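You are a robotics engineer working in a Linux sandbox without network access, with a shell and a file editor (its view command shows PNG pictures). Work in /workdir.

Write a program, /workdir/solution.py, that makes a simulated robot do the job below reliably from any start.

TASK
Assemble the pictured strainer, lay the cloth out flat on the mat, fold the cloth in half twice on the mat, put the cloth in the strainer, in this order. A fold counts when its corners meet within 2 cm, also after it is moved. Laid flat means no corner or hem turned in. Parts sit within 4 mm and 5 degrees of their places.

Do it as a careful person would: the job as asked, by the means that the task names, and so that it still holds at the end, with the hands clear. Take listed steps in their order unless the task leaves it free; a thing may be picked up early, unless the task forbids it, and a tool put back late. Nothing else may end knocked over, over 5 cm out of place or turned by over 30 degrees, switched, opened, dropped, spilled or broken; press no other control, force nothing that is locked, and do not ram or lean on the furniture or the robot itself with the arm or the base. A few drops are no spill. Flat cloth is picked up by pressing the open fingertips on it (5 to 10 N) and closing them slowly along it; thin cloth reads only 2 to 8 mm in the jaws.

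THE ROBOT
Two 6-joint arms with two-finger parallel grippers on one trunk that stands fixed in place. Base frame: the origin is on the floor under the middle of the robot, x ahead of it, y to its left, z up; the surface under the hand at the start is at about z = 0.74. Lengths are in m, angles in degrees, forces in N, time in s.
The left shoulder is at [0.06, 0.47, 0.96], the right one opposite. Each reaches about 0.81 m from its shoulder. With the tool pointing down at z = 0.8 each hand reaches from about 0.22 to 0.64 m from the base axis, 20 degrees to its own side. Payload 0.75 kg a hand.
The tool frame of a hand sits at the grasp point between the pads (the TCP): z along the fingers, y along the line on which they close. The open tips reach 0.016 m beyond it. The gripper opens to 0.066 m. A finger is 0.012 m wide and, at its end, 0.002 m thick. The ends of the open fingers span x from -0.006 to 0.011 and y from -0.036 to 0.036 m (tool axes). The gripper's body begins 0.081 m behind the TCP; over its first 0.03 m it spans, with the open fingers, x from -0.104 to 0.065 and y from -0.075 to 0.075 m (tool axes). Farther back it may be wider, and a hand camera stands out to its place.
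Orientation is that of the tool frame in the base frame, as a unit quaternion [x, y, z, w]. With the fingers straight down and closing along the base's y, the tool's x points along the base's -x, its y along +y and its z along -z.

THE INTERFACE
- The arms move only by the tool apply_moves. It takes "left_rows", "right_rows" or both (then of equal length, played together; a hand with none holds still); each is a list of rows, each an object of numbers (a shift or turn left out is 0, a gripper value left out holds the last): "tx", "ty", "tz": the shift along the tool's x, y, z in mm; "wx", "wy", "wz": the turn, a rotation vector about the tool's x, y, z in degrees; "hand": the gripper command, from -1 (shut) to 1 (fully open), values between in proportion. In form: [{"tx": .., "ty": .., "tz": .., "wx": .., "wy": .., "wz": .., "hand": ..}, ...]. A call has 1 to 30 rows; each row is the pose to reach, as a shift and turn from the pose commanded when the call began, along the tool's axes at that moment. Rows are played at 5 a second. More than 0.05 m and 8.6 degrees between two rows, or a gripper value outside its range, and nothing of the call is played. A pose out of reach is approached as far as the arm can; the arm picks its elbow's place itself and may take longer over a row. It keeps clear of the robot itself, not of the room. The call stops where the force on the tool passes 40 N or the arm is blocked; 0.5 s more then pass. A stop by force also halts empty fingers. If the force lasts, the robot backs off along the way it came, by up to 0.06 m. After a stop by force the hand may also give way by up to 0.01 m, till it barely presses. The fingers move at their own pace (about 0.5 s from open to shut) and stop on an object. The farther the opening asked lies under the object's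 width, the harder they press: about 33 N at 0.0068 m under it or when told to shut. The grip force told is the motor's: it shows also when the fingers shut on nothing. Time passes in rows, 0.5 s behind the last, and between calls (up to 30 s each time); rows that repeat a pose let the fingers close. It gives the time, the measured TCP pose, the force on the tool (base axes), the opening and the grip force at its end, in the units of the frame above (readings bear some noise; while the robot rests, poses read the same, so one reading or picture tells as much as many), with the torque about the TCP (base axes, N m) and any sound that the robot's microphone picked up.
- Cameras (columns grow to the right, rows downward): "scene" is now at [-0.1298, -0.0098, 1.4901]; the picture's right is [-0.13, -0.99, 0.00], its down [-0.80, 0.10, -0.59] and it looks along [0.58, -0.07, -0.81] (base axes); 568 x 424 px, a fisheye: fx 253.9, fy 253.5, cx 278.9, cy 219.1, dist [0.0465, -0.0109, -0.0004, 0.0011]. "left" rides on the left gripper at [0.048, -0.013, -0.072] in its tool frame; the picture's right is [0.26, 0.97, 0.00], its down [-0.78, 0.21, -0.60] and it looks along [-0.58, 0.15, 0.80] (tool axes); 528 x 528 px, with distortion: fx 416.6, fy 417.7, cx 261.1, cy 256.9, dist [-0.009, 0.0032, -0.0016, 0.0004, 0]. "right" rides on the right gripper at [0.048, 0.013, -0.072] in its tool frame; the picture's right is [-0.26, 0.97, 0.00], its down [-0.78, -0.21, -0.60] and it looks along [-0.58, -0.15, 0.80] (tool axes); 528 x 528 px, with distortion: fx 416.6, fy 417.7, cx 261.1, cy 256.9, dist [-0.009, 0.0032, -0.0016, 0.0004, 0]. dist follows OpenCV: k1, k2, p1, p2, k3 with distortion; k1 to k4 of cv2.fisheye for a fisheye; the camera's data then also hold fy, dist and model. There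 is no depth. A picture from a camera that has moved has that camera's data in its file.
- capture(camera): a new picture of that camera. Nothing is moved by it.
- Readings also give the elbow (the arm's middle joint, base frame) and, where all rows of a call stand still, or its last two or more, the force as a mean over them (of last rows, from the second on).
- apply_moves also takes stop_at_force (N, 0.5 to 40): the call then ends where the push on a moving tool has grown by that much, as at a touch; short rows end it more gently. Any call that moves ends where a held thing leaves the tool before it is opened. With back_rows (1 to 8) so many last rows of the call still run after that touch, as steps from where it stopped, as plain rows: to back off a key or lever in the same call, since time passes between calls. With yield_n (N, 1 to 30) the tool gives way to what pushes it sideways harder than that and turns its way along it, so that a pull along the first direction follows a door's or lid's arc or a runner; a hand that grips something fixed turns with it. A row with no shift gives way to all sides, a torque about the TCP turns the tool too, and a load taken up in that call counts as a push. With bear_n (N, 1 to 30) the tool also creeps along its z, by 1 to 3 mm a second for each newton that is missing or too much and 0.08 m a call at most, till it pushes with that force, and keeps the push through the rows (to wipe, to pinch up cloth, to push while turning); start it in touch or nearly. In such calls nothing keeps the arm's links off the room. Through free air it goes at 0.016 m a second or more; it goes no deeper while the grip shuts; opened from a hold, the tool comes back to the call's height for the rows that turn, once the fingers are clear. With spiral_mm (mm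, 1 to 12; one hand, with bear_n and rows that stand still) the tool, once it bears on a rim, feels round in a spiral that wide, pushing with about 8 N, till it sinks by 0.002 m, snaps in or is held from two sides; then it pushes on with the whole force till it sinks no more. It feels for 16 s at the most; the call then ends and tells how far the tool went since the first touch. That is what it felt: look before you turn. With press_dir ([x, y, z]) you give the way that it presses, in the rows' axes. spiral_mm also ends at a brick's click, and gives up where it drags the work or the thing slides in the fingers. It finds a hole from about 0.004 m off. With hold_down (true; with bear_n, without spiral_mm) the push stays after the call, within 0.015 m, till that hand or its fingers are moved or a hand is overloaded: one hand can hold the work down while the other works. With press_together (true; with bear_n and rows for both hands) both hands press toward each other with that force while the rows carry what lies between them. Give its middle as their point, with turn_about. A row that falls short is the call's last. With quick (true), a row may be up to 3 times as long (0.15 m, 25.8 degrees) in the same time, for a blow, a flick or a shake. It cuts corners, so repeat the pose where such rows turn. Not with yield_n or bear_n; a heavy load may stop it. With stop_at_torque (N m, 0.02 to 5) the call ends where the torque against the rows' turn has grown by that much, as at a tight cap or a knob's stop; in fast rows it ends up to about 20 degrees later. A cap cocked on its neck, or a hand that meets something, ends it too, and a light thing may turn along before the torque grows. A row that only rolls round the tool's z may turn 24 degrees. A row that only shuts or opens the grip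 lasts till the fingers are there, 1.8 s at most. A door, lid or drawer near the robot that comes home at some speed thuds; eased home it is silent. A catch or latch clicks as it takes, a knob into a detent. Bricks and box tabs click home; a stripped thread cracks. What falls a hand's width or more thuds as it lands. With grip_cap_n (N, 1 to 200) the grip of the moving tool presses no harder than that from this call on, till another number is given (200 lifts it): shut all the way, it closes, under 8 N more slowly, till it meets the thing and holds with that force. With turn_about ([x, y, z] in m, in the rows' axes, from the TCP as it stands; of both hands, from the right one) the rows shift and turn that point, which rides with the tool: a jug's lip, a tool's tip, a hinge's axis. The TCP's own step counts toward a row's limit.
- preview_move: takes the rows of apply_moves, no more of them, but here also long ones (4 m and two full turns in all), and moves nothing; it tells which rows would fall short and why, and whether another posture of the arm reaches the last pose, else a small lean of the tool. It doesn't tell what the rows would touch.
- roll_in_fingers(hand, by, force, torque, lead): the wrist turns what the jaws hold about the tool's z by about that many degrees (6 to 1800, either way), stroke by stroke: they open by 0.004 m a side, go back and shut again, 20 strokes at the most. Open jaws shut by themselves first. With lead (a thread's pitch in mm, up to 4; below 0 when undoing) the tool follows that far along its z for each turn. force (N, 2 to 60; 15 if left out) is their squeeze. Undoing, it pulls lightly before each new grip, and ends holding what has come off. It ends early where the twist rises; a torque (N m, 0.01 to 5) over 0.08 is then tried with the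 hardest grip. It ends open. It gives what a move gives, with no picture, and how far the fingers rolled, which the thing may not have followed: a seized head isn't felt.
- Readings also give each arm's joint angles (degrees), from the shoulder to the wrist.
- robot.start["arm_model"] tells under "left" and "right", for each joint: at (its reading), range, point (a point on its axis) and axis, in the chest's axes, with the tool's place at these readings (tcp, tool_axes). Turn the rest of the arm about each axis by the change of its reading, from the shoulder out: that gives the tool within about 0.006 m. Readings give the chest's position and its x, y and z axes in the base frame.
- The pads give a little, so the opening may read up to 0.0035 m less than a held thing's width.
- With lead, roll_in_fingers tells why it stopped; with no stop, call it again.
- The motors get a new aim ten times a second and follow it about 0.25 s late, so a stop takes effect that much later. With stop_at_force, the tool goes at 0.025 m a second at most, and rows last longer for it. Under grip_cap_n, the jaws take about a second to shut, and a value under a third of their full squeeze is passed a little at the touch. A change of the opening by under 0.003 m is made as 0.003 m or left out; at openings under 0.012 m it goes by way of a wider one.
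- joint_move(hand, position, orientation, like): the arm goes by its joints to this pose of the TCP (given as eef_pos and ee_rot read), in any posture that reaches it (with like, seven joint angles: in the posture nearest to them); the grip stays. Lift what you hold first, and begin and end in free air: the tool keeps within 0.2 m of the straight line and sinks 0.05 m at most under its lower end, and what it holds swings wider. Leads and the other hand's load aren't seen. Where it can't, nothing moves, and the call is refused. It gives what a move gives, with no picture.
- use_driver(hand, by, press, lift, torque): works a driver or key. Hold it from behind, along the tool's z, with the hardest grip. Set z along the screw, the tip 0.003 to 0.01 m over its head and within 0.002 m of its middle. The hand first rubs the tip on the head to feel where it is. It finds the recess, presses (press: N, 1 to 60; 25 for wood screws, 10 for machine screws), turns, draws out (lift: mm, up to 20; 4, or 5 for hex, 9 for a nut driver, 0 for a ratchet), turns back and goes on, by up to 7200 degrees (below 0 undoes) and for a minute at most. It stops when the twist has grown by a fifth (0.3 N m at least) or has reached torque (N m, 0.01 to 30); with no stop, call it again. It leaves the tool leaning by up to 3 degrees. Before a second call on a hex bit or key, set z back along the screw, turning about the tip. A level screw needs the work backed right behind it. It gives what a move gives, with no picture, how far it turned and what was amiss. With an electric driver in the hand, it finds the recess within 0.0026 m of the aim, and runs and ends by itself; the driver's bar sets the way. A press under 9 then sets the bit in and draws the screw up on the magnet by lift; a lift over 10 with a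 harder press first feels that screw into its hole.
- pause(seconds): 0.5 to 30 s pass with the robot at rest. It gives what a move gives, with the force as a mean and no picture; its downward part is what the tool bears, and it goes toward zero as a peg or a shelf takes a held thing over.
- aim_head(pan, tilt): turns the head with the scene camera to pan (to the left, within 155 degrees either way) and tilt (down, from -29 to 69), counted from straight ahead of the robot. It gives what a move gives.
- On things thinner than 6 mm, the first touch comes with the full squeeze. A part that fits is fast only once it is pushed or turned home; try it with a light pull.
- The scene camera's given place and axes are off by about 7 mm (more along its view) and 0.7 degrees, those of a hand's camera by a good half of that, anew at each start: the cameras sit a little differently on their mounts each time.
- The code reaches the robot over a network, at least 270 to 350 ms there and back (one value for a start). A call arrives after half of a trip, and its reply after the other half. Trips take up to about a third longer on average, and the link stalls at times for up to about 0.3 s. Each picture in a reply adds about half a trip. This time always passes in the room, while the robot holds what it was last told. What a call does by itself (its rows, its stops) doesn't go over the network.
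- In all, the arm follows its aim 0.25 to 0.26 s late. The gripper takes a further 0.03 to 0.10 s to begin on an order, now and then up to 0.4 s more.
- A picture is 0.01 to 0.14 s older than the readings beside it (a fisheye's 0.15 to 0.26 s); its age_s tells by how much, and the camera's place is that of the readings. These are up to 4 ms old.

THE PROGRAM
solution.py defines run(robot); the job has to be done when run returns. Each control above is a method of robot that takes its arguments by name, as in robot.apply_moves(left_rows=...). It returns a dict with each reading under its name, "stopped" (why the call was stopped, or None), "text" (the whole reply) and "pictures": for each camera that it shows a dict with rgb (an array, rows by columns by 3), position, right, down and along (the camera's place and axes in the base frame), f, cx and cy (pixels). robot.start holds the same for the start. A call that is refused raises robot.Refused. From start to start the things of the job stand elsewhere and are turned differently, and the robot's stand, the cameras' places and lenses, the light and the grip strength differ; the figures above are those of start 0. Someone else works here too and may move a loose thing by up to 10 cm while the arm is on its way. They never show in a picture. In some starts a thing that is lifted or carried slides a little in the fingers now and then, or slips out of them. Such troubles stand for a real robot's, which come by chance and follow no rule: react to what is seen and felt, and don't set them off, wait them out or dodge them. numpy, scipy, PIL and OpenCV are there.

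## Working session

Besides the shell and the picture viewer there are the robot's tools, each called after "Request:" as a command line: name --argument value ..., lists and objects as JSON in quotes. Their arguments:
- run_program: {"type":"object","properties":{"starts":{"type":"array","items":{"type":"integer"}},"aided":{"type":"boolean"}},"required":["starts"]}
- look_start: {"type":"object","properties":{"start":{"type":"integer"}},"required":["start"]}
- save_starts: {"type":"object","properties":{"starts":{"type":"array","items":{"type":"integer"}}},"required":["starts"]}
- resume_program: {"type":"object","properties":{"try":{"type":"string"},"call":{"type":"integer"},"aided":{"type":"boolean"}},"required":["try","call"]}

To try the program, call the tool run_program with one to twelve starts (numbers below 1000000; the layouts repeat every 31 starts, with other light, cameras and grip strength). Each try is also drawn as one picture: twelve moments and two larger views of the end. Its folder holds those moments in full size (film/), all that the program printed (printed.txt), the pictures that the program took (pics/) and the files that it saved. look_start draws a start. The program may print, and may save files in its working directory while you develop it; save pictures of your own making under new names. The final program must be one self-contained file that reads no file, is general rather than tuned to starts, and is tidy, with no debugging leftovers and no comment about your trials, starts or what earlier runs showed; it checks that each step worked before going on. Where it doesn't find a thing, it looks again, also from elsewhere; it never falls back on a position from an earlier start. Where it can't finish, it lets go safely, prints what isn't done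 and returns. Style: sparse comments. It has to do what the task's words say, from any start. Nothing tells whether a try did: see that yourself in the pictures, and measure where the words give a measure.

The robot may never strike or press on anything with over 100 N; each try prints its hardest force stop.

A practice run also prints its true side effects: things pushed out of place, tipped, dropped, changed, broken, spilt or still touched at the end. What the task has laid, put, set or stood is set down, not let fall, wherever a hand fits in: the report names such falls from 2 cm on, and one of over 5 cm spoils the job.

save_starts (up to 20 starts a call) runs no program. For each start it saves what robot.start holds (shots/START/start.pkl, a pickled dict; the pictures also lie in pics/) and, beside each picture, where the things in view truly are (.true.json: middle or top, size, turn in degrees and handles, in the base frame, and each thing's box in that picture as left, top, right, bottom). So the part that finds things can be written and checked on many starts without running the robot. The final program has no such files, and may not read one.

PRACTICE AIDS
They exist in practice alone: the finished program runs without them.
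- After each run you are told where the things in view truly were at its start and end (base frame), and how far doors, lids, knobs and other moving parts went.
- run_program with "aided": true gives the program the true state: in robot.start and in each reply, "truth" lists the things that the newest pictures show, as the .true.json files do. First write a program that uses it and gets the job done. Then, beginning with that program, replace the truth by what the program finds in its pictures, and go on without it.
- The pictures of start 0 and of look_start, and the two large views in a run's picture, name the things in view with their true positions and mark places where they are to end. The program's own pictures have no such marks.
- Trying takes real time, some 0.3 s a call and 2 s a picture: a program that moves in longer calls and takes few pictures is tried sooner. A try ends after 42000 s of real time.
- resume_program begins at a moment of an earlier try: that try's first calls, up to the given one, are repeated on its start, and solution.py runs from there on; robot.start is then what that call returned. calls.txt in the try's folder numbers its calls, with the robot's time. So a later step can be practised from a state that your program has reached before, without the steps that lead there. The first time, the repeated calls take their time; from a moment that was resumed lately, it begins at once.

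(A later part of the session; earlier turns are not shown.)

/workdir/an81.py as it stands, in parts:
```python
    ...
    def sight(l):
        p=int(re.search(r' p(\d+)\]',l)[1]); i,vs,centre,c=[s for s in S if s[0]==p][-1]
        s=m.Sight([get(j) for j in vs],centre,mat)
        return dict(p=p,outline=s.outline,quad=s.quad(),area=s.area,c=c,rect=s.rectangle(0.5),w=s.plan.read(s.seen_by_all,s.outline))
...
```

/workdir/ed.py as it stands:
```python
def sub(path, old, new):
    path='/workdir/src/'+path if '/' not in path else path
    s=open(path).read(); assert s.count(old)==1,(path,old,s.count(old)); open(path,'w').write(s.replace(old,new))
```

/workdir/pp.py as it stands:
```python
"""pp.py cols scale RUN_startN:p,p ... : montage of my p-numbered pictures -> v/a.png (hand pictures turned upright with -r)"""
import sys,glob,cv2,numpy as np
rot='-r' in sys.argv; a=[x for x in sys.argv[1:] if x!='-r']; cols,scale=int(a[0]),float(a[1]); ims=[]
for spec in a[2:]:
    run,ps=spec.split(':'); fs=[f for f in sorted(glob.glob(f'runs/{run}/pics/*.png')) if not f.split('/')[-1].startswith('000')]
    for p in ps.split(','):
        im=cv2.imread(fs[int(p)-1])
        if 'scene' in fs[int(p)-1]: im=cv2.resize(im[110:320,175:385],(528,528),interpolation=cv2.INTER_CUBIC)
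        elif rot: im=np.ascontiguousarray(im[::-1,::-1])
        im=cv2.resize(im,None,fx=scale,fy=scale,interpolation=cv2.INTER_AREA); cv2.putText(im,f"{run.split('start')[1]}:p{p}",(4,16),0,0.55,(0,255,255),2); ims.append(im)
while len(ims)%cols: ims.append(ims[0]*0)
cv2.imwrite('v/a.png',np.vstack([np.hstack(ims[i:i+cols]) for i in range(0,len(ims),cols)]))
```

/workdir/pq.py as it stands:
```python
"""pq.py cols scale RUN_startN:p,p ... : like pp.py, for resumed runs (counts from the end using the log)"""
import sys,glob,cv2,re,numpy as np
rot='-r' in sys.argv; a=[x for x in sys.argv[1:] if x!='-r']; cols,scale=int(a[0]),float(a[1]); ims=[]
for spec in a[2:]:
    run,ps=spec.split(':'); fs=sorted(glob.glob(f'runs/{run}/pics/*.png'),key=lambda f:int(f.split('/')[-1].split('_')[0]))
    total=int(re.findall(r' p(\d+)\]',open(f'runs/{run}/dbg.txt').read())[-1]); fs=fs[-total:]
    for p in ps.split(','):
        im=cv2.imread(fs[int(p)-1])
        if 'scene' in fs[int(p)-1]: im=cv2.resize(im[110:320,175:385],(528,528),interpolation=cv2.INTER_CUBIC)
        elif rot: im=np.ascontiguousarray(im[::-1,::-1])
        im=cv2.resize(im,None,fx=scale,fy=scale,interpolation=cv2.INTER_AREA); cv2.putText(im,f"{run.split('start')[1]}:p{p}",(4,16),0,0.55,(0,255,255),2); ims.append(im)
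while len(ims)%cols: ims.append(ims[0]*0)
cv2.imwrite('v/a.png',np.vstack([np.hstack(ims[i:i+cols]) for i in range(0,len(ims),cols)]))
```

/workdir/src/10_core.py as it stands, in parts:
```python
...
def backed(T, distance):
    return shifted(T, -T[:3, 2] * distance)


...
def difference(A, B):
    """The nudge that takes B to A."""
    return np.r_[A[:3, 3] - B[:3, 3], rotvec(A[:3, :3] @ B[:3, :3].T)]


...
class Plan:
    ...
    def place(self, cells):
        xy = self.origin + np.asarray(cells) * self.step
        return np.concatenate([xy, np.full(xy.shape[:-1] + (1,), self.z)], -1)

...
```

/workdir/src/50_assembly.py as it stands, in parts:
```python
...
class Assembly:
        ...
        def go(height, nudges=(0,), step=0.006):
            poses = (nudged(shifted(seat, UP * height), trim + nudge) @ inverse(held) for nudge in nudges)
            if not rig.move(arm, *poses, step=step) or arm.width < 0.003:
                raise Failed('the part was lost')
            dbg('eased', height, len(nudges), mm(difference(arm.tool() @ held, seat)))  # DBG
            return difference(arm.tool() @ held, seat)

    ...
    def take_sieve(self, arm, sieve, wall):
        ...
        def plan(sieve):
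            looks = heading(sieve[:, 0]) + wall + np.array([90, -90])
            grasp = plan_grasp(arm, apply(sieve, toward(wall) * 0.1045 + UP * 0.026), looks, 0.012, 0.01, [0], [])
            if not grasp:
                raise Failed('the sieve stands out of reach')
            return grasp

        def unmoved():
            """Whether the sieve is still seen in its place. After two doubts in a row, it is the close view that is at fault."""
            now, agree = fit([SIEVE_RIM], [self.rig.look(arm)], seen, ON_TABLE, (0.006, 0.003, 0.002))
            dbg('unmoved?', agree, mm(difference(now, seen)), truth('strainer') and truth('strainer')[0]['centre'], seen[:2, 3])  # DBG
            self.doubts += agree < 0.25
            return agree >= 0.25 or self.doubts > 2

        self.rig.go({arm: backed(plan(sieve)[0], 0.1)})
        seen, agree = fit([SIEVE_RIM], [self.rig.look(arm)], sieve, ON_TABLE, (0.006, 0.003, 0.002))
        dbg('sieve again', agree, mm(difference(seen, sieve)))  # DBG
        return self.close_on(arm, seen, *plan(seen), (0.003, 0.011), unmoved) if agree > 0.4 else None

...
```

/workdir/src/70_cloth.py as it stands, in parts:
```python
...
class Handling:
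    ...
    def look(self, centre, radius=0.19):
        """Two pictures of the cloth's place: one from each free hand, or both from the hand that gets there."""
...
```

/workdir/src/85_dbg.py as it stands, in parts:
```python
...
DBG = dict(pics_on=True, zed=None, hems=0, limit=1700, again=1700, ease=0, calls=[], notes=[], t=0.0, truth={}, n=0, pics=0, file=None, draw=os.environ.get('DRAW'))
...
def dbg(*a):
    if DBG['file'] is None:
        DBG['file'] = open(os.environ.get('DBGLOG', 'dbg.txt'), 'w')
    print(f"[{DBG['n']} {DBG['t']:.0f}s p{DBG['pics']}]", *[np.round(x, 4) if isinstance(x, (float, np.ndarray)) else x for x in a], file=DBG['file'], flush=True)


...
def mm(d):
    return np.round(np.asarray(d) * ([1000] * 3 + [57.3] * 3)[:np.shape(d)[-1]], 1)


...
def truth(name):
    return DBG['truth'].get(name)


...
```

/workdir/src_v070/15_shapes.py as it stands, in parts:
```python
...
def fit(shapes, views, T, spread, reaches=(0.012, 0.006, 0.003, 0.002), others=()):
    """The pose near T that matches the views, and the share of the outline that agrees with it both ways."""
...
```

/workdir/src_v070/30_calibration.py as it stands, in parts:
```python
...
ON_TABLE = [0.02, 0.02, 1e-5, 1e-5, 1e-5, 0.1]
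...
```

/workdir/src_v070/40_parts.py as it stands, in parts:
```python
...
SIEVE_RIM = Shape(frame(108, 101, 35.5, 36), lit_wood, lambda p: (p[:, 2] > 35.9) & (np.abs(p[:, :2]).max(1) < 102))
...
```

View /workdir/v/a.png

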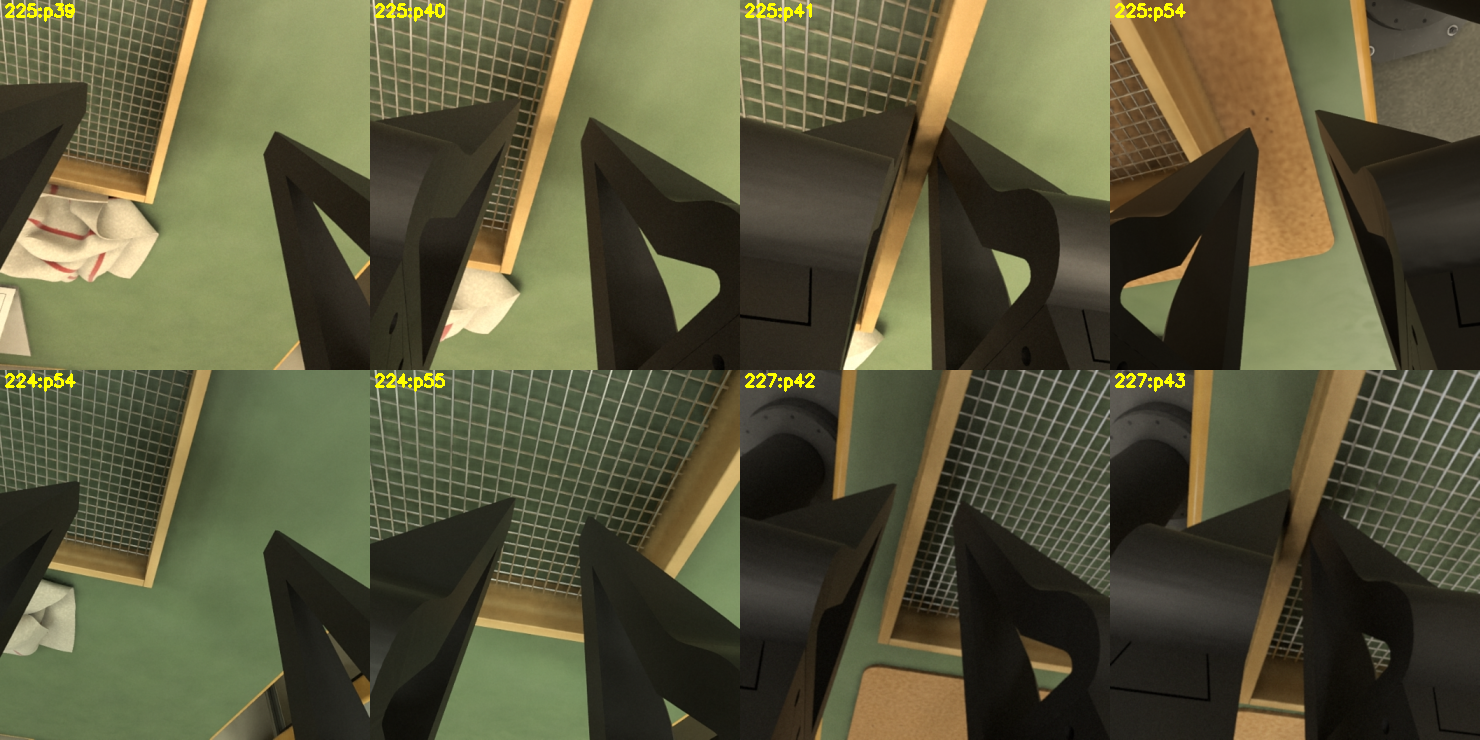

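```bash
cd /workdir && python3 - <<'E'
from ed import sub
sub('50_assembly.py','''        def unmoved():
            """Whether the sieve is still seen in its place. After two doubts in a row, it is the close view that is at fault."""
            now, agree = fit([SIEVE_RIM], [self.rig.look(arm)], seen, ON_TABLE, (0.006, 0.003, 0.002))
            dbg('unmoved?', agree, mm(difference(now, seen)), truth('strainer') and truth('strainer')[0]['centre'], seen[:2, 3])  # DBG
            self.doubts += agree < 0.25
            return agree >= 0.25 or self.doubts > 2

        self.rig.go({arm: backed(plan(sieve)[0], 0.1)})
''','''        def unmoved():
            """Whether the sieve is still in its place, for as long as the fingers leave enough of it in sight."""
            if shares[-1] > 0.7:
                shares.append(fit([SIEVE_RIM], [self.rig.look(arm)], seen, ON_TABLE, (0.006, 0.003, 0.002))[1])
            dbg('unmoved?', shares, truth('strainer') and truth('strainer')[0]['centre'], seen[:2, 3])  # DBG
            self.doubts += shares[-1] < 0.2
            return shares[-1] >= 0.2 or self.doubts > 2

        shares = [1]
        self.rig.go({arm: backed(plan(sieve)[0], 0.1)})
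''')
E
grep -n -A32 "FLAT" runs/072_start230/dbg.txt | cut -c1-210 | head -70
```

```text
306:[691 1334s p105] FLAT open 1.0 top 0.757 [[576, 112, 1], [578, -165, 9], [305, -168, 1], [302, 106, 1]] sides [277 273 274 274]
307-[691 1334s p105] STEP find_strainer
308-[693 1338s p106] sieve 0.83471864 0.7353 [ 0.4039 -0.2723  0.791 ] -0.0156 [{'name': 'strainer', 'centre': [0.398, -0.275, 0.809], 'size': [0.216, 0.216, 0.036], 'yaw': -90.0, 'tilt': 0, 'foot_top_z': [0.79
309-[693 1338s p106] strainer [-0.  -0.7 -0.   0.   0.  -0.3]
310-[693 1338s p106] DONE run True [65.6, 65.8]
311-[693 1338s p106] STEP fold_once
312-[693 1338s p106] marked open 1.0 top 0.757 [[576, 112, 1], [578, -165, 9], [305, -168, 1], [302, 106, 1]] sides [277 273 274 274]
313-[698 1349s p106] pressed [('left', array([ 0.9,  0.6,  1.7,  0. , -0.2,  0.5]), [-0.7, 0.5, 13.5], array([-0.,  1.,  0.]), 0), ('right', array([ 0.9,  0.7,  1.5,  0.3, -0.2, -0.1]), [0.7, -0.4, 10.7], array
314-[699 1356s p106] pinched [('left', 0.0022, array([0.4, 0.8, 1.9])), ('right', 0.0022, array([0.5, 0.7, 1.6]))] [40, 40]
315-[702 1363s p106] Z lifted held [11, -5, 2] free [14, 1, 22] h-f [-25, 270, -16] h [231, 111] z [40, 62, 36, 34] most 275 [2.2, 2.2]
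316-[705 1372s p106] DONE run True [15.5, 16.2]
317-[709 1378s p108] Z seen held [2, -4, 0] free [-29, -4, 3] h-f [18, 275, -3] h [204, 112] z [8, 11, 7, 7] most 280 [66.0, 65.5]
318-[709 1378s p108] folded? 1 0.5284 [266. 137. 281. 142.] 0.0051
319-[709 1378s p108] strip errors [28.5 87.1  0. ] 74.1104
320-[709 1378s p108] STEP turn_strip
321-[709 1378s p108] turn strip [28.5 87.1  0. ] 74.1104
322-[709 1378s p108] draw [[28, 20, 12, 4, 0, 0, 0], [0, 0, 0, 7, 16, 24, 36]]
323-[715 1396s p108] drawn 0 [([-0.3, -0.3, 1.6], [-3.3, 3.0, 9.2]), ([-1.2, -0.1, -0.2], [-0.7, -1.1, 6.7])]
324-[715 1396s p108] Z D held [2, -4, 0] free [-28, -4, 2] h-f [23, 271, -2] h [208, 108] z [8, 10, 7, 7] most 277 [0.0, 0.0]
325-[716 1398s p108] drawn 1 [([-0.9, -2.5, 1.2], [0.0, 0.4, 2.7]), ([-3.6, 2.0, 0.0], [-5.5, -5.2, 5.8])]
326-[716 1398s p108] Z D held [2, -4, 0] free [-27, -8, 1] h-f [-27, 268, -3] h [187, 130] z [8, 9, 5, 5] most 274 [0.0, 0.0]
327-[717 1400s p108] drawn 2 [([0.8, -0.2, 0.9], [-0.9, 1.1, 4.8]), ([-1.9, 1.2, 0.0], [-5.2, -5.5, 6.0])]
328-[717 1400s p108] Z D held [3, -4, 0] free [-24, -14, 1] h-f [-87, 257, -4] h [162, 153] z [8, 9, 4, 4] most 276 [0.0, 0.0]
329-[718 1401s p108] drawn 3 [([-0.3, -0.1, 0.2], [-1.6, 1.9, 4.6]), ([1.4, -0.8, -0.3], [-5.6, -5.8, 6.5])]
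330-[718 1401s p108] Z D held [4, -3, 1] free [-20, -19, 1] h-f [-145, 230, -5] h [133, 167] z [8, 9, 4, 3] most 277 [0.0, 0.0]
331-[719 1403s p108] drawn 4 [([1.8, 0.3, 0.4], [-0.3, 0.5, 4.5]), ([1.5, -1.4, 0.4], [4.1, 3.9, 5.1])]
332-[719 1403s p108] Z D held [3, -3, 1] free [-15, -23, 1] h-f [-190, 196, -5] h [110, 174] z [8, 9, 4, 3] most 278 [0.0, 0.0]
333-[720 1405s p108] drawn 5 [([1.9, 1.4, 0.2], [3.7, -2.3, 2.6]), ([1.2, -1.1, 1.2], [-2.3, -1.7, 4.7])]
334-[720 1405s p108] Z D held [4, -2, 1] free [-10, -26, 1] h-f [-227, 152, -5] h [86, 176] z [8, 9, 4, 3] most 278 [0.0, 0.0]
335-[721 1406s p108] drawn 6 [([1.7, 0.2, 0.2], [3.3, -0.9, 2.8]), ([-0.2, -2.3, 1.8], [-1.7, -1.4, 6.4])]
336-[721 1406s p108] Z D held [4, -1, 1] free [-4, -26, 1] h-f [-254, 100, -5] h [66, 170] z [8, 9, 4, 3] most 277 [0.0, 0.0]
337-[722 1407s p108] drawn -1 [([1.3, 0.4, 0.2], [3.7, -1.8, 2.8]), ([0.9, -0.3, 1.8], [-5.5, -6.0, 7.3])]
338-[722 1407s p108] Z D held [3, -1, 1] free [-4, -27, 1] h-f [-254, 97, -5] h [66, 170] z [8, 9, 4, 3] most 276 [0.0, 0.0]
```

```bash
cd /workdir && python3 pq.py 3 0.95 072_start230:104,105,107,108,110,112
```

```text
(no output)
```

View /workdir/v/a.png

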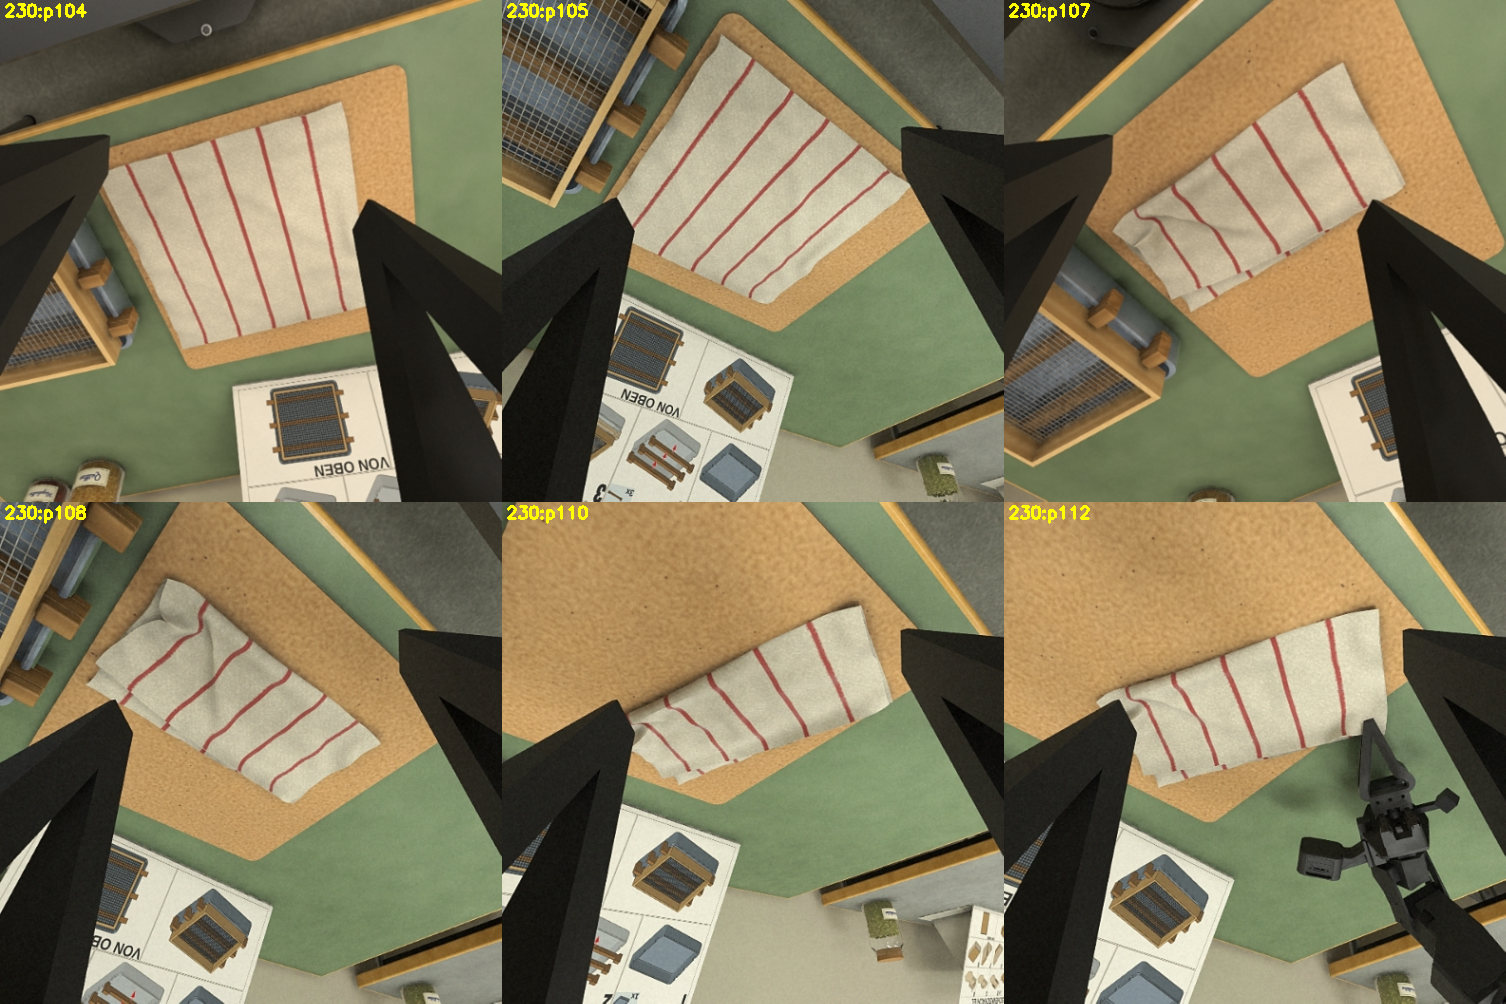

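```bash
cd /workdir && cat src/70_cloth.py
```

```text
# ---------------------------------------------------------------- handling the cloth

PRESS = 6.0
EMPTY = 0.0007
FIRM = 0.0014
STROKE = 0.036
LEANS = np.array([np.zeros(3)] + [toward(way) * size for size in range(4, 62, 4) for way in range(0, 360, 30)])
# The open fingertips close along a heading and meet at the spot, while the hand slides that way by so much.
# Slack is how far the heading may be changed; another try is made so much farther along it.
Pinch = collections.namedtuple('Pinch', 'spot closing opening slide slack creep press', defaults=(0, 0, 0, PRESS))
# Letting go: the hands' lean, how far they open, how far they then sweep on, and how far they rise while opening.
Release = collections.namedtuple('Release', 'lean opening sweep lift')
PLAIN, LOW, SWEEP = Release(0, 0.03, 0, 0), Release(0, 0.04, 0, -0.007), Release(30, 0.016, 0.028, 0.005)


def upright(T):
    """A tool's lean, as a rotation vector in degrees, and its orientation without it."""
    lean = unit(np.cross(T[:3, 2], UP)) * np.degrees(np.arccos(min(1, -T[2, 2])))
    return lean, turn(-np.radians(lean)) @ T[:3, :3]


def pairings(options):
    """Choices of one (cost, poses...) for each arm in which the arms keep apart: their costs and first poses, cheapest first."""
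    for choice in sorted(itertools.product(*options.values()), key=lambda c: sum(option[0] for option in c)):
        poses = {arm: option[1] for arm, option in zip(options, choice)}
        if len(choice) == 1 or (all(hand_gap(A, B) > 0.011 for A, B in zip(choice[0][1:], choice[1][1:]))
                                and arm_gap({arm: arm.reach(T, margin=-3) for arm, T in poses.items()}) > 0.008):
            yield sum(option[0] for option in choice), poses


def together(options):
    return next(pairings(options), (np.inf, None))


def part(routes, first, end=None):
    return {arm: route[first:end] for arm, route in routes.items()}


def stage(routes, index):
    return {arm: route[index] for arm, route in routes.items()}


def standing(point, R, opening):
    """The pose in which the lowest edge of the fingertips is as high as the point below their middle."""
    return pose(point + UP * (0.006 * abs(R[2, 0]) + opening / 2 * abs(R[2, 1])) - R[:, 2] * TIP, R)


class Handling:
    """Looking at, pinching, carrying and releasing cloth with one hand or both."""

    def __init__(self, rig, mat, sieve):
        self.rig, self.mat = rig, mat
        self.middle = mat[:3, 3]
        self.note_strainer(sieve)

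    def note_strainer(self, sieve):
        dish = sieve @ inverse(SIEVE_SEAT)
        self.sieve = sieve
        self.obstacles = [(DISH, dish), (SIEVE, sieve)] + [(RAIL, dish @ seat) for seat in RAIL_SEATS]

    def ground(self, p):
        if square_distance(self.sieve, p) < 0.101:
            return self.sieve[2, 3] + MESH_HEIGHT
        return MAT_TOP if square_distance(self.mat, p) < MAT_HALF else TABLE

    def crowding(self, T):
        """A cost for a hand close to the strainer, the table or what stands behind the mat; infinite if too close."""
        body = apply(T, HAND.points)
        low = body[body[:, 2] < 0.85]
        room = body[body[:, 0] > 0.22, 2].min(initial=1) - MAT_TOP + 0.005
        if len(low):
            room = min([room] + [shape.distance(S, low) for shape, S in self.obstacles])
        behind = body[body[:, 1] < self.middle[1] + 0.3] - self.middle
        beyond = (behind[:, 0] - MAT_HALF - 0.15 * behind[:, 2]).max(initial=0)
        return np.inf if room < 0.003 else 100 * (max(0, 0.012 - room) + beyond)

    # ------------------------------------------------------------ looking

    def viewpoints(self, arm, centre, radius, yaws):
        """Costs and poses from which the hand camera sees a circle on the table, steeply and whole."""
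        marks = centre + np.array([toward(way) * radius * size for way in range(0, 360, 30) for size in (0.6, 1)])
        found = []
        for yaw, lean, row in itertools.product(yaws, range(-18, 31, 6), (-0.2, -0.1, 0)):
            T = arm.viewpoint(centre, tool_down(yaw, lean), 0.12 + 1.7 * radius, row)
            if T[2, 3] > SAFE_HEIGHT + 0.05 and arm.reach(T, margin=4) is not None:
                own = apply(inverse(T @ arm.mount), marks)
                seen = View.sample(~arm.fingers, own[:, :2] / own[:, 2:] * arm.lens[0] + arm.lens[1])
                found.append((lean / 20 + 10 * (1 - seen.mean()) + self.crowding(T), T))
        return sorted(found, key=lambda option: option[0])[:20]

    def look(self, centre, radius=0.19):
        """Two pictures of the cloth's place: one from each free hand, or both from the hand that gets there."""
        centre = at(centre, self.ground(centre))
        options = {arm: self.viewpoints(arm, centre, radius, arm.bearing(centre) * np.array([1, 0.6, 0.2]))
                   for arm in self.rig.arms if arm not in self.rig.holding}
        options = {arm: found for arm, found in options.items() if found}
        if len(options) == 2 and abs(centre[1]) < 0.2 and together(options)[1]:
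            self.rig.go(together(options)[1])
            return Sight([self.rig.look(arm) for arm in options], centre, self.mat)
        views = []
        for arm in sorted(options, key=lambda arm: options[arm][0][0] - arm.side * centre[1] * 10)[:1]:
            turned = [] if self.rig.holding else -arm.side * np.array([55, 43])
            for found in (options[arm], self.viewpoints(arm, centre, radius, turned)):
                for _, T in found[:1]:
                    self.rig.go({arm: T})
                    views.append(self.rig.look(arm))
        if not views:
            raise Failed('no hand camera gets to see the cloth')
        return Sight(views, centre, self.mat)

    def find(self, guess=None, radius=0.19):
        """A sight of the whole cloth."""
        def places():
            if guess is not None:
                yield guess
            self.rig.park()
            yield from cloth_places(self.rig.look())
            yield from (self.middle + [dx, dy, 0] for dx, dy in ((0.08, 0.33), (0, 0), (-0.05, -0.325), (0, 0.55)))

        for place in places():
            with contextlib.suppress(Failed):
                sight = self.look(place, radius)
                if sight.found and not sight.whole:
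                    sight = self.look(sight.middle, 0.22)
                if sight.found:
                    return sight
        raise Failed('the cloth was not found')

    # ------------------------------------------------------------ planning

    def grips(self, arm, pinch, flip):
        """Costs and tool poses for the pinch, with the hand camera on one side of the closing line."""
        found, others = [], [other.tool(other.goal) for other in self.rig.holding]
        for swerve, lean in itertools.product(np.arange(-pinch.slack, pinch.slack + 1, 15), range(-44, 45, 4)):
            closing = pinch.closing + swerve
            end = standing(at(pinch.spot, self.ground(pinch.spot)), tool_down(closing + flip, lean), pinch.opening)
            T = shifted(end, -toward(pinch.closing) * pinch.slide)
            if all(arm.reach(S, margin=2) is not None for S in (T, backed(T, 0.05), end)) and all(hand_gap(T, S) > 0.015 for S in others):
                cost = abs(swerve) / 15 + abs(lean) / 20 + abs(wrap(closing + flip - arm.bearing(pinch.spot))) / 120 + self.crowding(T)
                found += [(cost, T, end)] * bool(cost < np.inf and self.crowding(end) < np.inf)
        return found

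    def holds(self, arm, point, before, swing, lean):
        """Costs and poses with the fingertips at point that follow the pose before, turned by swing and leaned as wanted."""
        leaned, R = upright(before)
        roll = arm.reach(before, margin=-3)[5]
        twists = (0, 9, -9) if abs(roll) > 2.6 else (0,)
        costs = norm(LEANS - lean) / 10 + (norm(LEANS - leaned) / 12) ** 2
        for i, twist in itertools.product(np.argsort(costs), twists):
            S = turn(np.radians(LEANS[i])) @ spin(swing + twist) @ R
            T = pose(point - S[:, 2] * TIP, S)
            joints = arm.reach(T, margin=2)
            if joints is not None and abs(joints[5] - roll) < 2.8 and self.crowding(T) < 2:
                yield costs[i] + abs(twist) / 10, T, nudged(before, difference(T, before) / 2)

    def plan(self, poses, routes, turns=None, lean=0):
        """Cost and routes of poses that take the fingertips through the points, turning them about the vertical by so many degrees."""
        begin = {arm: arm.reach(T, margin=-3) for arm, T in poses.items()}
        if any(q is None for q in begin.values()):
            return np.inf, None
        total, legs = 0, []
        for i in range(len(next(iter(routes.values())))):
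            for count in (1, 20, 90):
                cost, leg = together({arm: list(itertools.islice(self.holds(
                    arm, np.array(routes[arm][i], float), T, np.diff(turns[arm], prepend=0)[i] if turns else 0, lean), count))
                    for arm, T in poses.items()})
                if leg:
                    break
            else:
                dbg('no leg', i, [routes[arm][i] for arm in routes]) if os.environ.get('LEGS') else None  # DBG
                return np.inf, None
            total, poses, legs = total + cost, leg, legs + [leg]
        planned = {arm: [leg[arm] for leg in legs] for arm in poses}
        try:
            self.rig.lines(planned, 0.03, begin)
        except Failed:
            return np.inf, None
        return total / len(legs), planned

    def choose(self, pinches, routes=None, turns=None):
        """The cost and the poses of the best way to make the pinches and then follow the routes."""
        options = {(arm, flip): self.grips(arm, pinch, flip) for arm, pinch in pinches.items() for flip in (90, -90)}
        best = np.inf, None
        for flips in itertools.product((90, -90), repeat=len(pinches)):
            for cost, poses in itertools.islice(pairings({arm: options[arm, flip] for arm, flip in zip(pinches, flips)}), 0, 12, 4):
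                if cost < best[0] and self.way_up(poses):
                    cost += self.plan(poses, routes, turns)[0] if routes else 0
                    best = min(best, (cost, poses), key=lambda b: b[0])
                    if cost < np.inf:
                        break
        return best

    # ------------------------------------------------------------ touching

    def way_up(self, poses, sweep=np.zeros(3)):
        """Routes that take the hands from these poses, after a level sweep, up to a safe height."""
        routes = {}
        for arm, T in poses.items():
            p, back = tips(T) + sweep, at(-T[:3, 2], 0)
            routes[arm] = [p, p + back * 0.02 + UP * 0.035, at(p + back * 0.06, max(SAFE_HEIGHT, p[2] + 0.06))][0 if sweep.any() else 1:]
        return self.plan(poses, routes)[1]

    def come_down(self, poses, ends, openings):
        """Bring the hands from above, the way they would leave the poses, to the ends; a hand that has no part makes room."""
        rig, above = self.rig, self.way_up(poses)
        if not above:
            raise Failed('the hands do not get down to the cloth')
        if len(poses) + len(rig.holding) == 1:
            rig.park(rig.other(*poses))
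        rig.go(stage(above, -1), openings)
        return rig.follow({arm: [above[arm][0], T] for arm, T in ends.items()}, 0.025)

    def pinch(self, pinches, poses, least=FIRM, tries=3, most=FULL_OPEN):
        """Come down on the cloth and pinch it; a hand that gets too little tries again, wider. True if every hand holds some.

        A hand that reads more than most has caught several layers: it tries again, narrower.
        """
        rig, arms = self.rig, list(poses)
        self.come_down(poses, {arm: backed(T, 0.016) for arm, T in poses.items()}, {arm: pinches[arm].opening for arm in arms})
        rig.holding += arms
        for left in reversed(range(tries)):
            if rig.stopped or not self.gather(pinches, poses):
                return False
            if max(arm.width for arm in arms) > most:
                wider, most = -0.012, FULL_OPEN
            else:
                wider, arms = 0.012, [arm for arm in arms if arm.width < least]
            if not arms or not left:
                break
            pinches = {arm: pinches[arm]._replace(spot=pinches[arm].spot + toward(pinches[arm].closing) * pinches[arm].creep,
                                                  opening=min(pinches[arm].opening + wider, FULL_OPEN)) for arm in arms}
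            poses = {arm: shifted(poses[arm], toward(pinches[arm].closing) * pinches[arm].creep) for arm in arms}
            rig.follow({arm: [shifted(arm.tool(arm.goal), UP * 0.004)] for arm in arms}, widths=dict.fromkeys(arms, 0.02))
            rig.follow({arm: [backed(T, 0.016)] for arm, T in poses.items()}, 0.008, widths={arm: pinches[arm].opening for arm in arms})
        return self.has_cloth()

    def smooth(self, strokes, height):
        """Stroke outward over a corner with each shut hand, at that height, press it down and draw it on by the stroke's slide."""
        rig, begin = self.rig, self.choose({arm: stroke._replace(slide=stroke.slide + STROKE) for arm, stroke in strokes.items()})[1]
        if not begin:
            raise Failed('the hands do not reach the cloth\'s corners')
        poses = {arm: shifted(T, toward(strokes[arm].closing) * STROKE) for arm, T in begin.items()}
        done = self.come_down(begin, {arm: shifted(T, UP * (height + 0.008)) for arm, T in begin.items()}, 0.0)
        rig.settle(list(poses), 0.002, 1, 2)
        done = done and rig.follow({arm: [shifted(T, UP * height) for T in (begin[arm], poses[arm])] for arm in poses}, 0.007) and self.gather(strokes, poses)
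        self.withdraw(list(poses))
        return done

    def smooth_singly(self, stroke, height):
        arm = min(self.rig.arms, key=lambda arm: self.choose({arm: stroke._replace(slide=STROKE)})[0])
        return self.smooth({arm: stroke}, height)

    def drag(self, routes, opening):
        """Press the fingertips on the cloth at the first poses and draw it through the others, making up for the arms' lag."""
        rig, arms, begin = self.rig, list(routes), stage(routes, 0)
        done = self.come_down(begin, {arm: shifted(T, UP * 0.016) for arm, T in begin.items()}, opening)
        rig.settle(arms, 0.002, 1, 2)
        lead = dict.fromkeys(arms, np.zeros(3))
        for i in [*range(len(routes[arms[0]])), -1]:
            poses = stage(routes, i)
            done = done and rig.follow({arm: [shifted(T, lead[arm])] for arm, T in poses.items()}, 0.008, forces=dict.fromkeys(arms, -4.5 * UP))
            lead = {arm: np.clip(lead[arm] + 0.5 * at(tips(T) - tips(arm.tool()), 0), -0.015, 0.015) for arm, T in poses.items()}
            dbg('drawn', i, [(mm(tips(arm.tool()) - tips(T)).tolist(), last_force(arm)) for arm, T in poses.items()]); dbg_layers('D', self)  # DBG
        rig.follow({arm: [shifted(arm.tool(), UP * z) for z in (0.002, 0.02)] for arm in arms}, 0.01)
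        self.withdraw(arms)
        return done

    def draw(self, spots, middles, swings):
        """Draw the cloth with a shut hand on each spot, so that its middle passes through the points, turned by the swings."""
        pinches = {arm: Pinch(spot, heading(spot - middles[0]), 0, slack=90) for arm, spot in spots.items()}
        points = {arm: [at(p + spin(s) @ (spot - middles[0]), MAT_TOP + 0.008) for p, s in zip(middles[1:], swings[1:])] for arm, spot in spots.items()}
        turns = dict.fromkeys(spots, swings[1:])
        poses = self.choose(pinches, points, turns)[1]
        if not poses:
            raise Failed('the hands do not reach across the cloth')
        routes = self.plan(poses, points, turns)[1]
        dbg('draw', [[int(norm(upright(T)[0])) for T in [poses[arm]] + route] for arm, route in routes.items()])  # DBG
        return self.drag({arm: [standing(at(tips(T), MAT_TOP + 0.002), T[:3, :3], 0.004) for T in [poses[arm]] + route] for arm, route in routes.items()}, 0.0)

    def gather(self, pinches, poses):
        """Press the open fingertips down and close them slowly."""
        rig, arms = self.rig, list(poses)
        rig.settle(arms, 0.002, 1, 2)
        if not rig.follow({arm: [shifted(T, -UP * 0.001)] for arm, T in poses.items()}, 0.006):
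            return False
        rig.play({arm: [arm.goal] * 2 for arm in arms}, None, {arm: np.outer([0.5, 1], -pinches[arm].press * UP) for arm in arms})
        dbg('pressed', [(arm.name, mm(difference(arm.tool(), T)), last_force(arm), np.round(T[:3, 0], 1), int(norm(upright(T)[0]))) for arm, T in poses.items()])  # DBG
        shares = np.linspace(0, 1, 6)[1:]
        slides = {arm: toward(pinches[arm].closing) * pinches[arm].slide for arm in arms}
        routes = {arm: [shifted(T, slides[arm] * s) for s in shares] for arm, T in poses.items()}
        forces = {arm: 50 * slides[arm] - pinches[arm].press * UP for arm in arms}
        widths = {arm: pinch.opening * (1 - shares) for arm, pinch in pinches.items()}
        done = rig.play(rig.lines(routes, 0.05), widths, forces)
        if not done and 'left the tool' in rig.stopped:
            # A first wrinkle that slips from between the fingers ends the call early.
            done = rig.follow(part(routes, -1), widths={arm: widths[arm][-1] for arm in arms}, forces=forces)
        dbg('pinched', [(arm.name, arm.width, mm(difference(arm.tool(), routes[arm][-1]))[:3]) for arm in arms], [round(pinches[arm].opening * 1000) for arm in arms])  # DBG
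        return done

    def has_cloth(self):
        return not self.rig.stopped and all(arm.width > EMPTY for arm in self.rig.holding)

    def held_at(self):
        return {arm: tips(arm.tool(arm.goal)) for arm in self.rig.holding}

    def carry(self, routes, turns=None, step=0.025, lean=0):
        """Take the fingertips through the routes. True if the cloth is still held at the end."""
        planned = self.plan({arm: arm.tool(arm.goal) for arm in routes}, routes, turns, lean)[1]
        if not planned:
            raise Failed('the hands do not reach the cloth\'s place')
        self.rig.follow(planned, step)
        return self.has_cloth()

    def release(self, style=PLAIN, way=np.zeros(3), keep=()):
        """Open while the hands move along way, which unrolls the pinched hem, and rise. The arms in keep hold on."""
        rig = self.rig
        poses, rig.holding = {arm: arm.tool(arm.goal) for arm in rig.holding if arm not in keep}, list(keep)
        way = way * (style.sweep > 0)
        ends = self.plan(poses, {arm: [tips(T) + way * style.opening / 2 + UP * style.lift] for arm, T in poses.items()})[1]
        paths = rig.lines({arm: [nudged(T, difference(ends[arm][0] if ends else T, T) * s) for s in (1 / 3, 2 / 3, 1)] for arm, T in poses.items()}, 0.05)
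        rig.play(paths, {arm: np.linspace(0, style.opening, len(path) + 1)[1:] for arm, path in paths.items()})
        self.withdraw(list(poses), way * style.sweep)

    def withdraw(self, arms, sweep=np.zeros(3)):
        poses = {arm: arm.tool(arm.goal) for arm in arms}
        straight = {arm: [shifted(T, UP * 0.1)] for arm, T in poses.items()}
        self.rig.follow(self.way_up(poses, sweep) or self.way_up(poses) or straight, 0.018)

    def put_down(self):
        """Lower whatever the hands still hold, and let go."""
        points = self.held_at()
        with contextlib.suppress(Failed):
            if any(p[2] > self.ground(p) + 0.034 for p in points.values()):
                low = {arm: np.clip(at(p, 0), self.middle + [-0.12, -0.12, 0.02], self.middle + [0.1, 0.35, 0.02]) for arm, p in points.items()}
                high = {arm: max(p[2], self.ground(p) + 0.07) for arm, p in points.items()}
                self.carry({arm: [at(p, high[arm]), at(low[arm], high[arm]), low[arm]] for arm, p in points.items()})
        self.release()

    def attempt(self, step, *arguments):
        """Run a step; what it leaves in the hands is put down. True if it came to its end."""
        done = False
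        dbg_time(); dbg('STEP', step.__name__)  # DBG
        with contextlib.suppress(*self.rig.troubles):
            step = dbg_trouble(step)  # DBG
            done = step(*arguments)
        if self.rig.holding:
            self.put_down()
        dbg('DONE', step.__name__, done, dbg_widths(self))  # DBG
        return done
```

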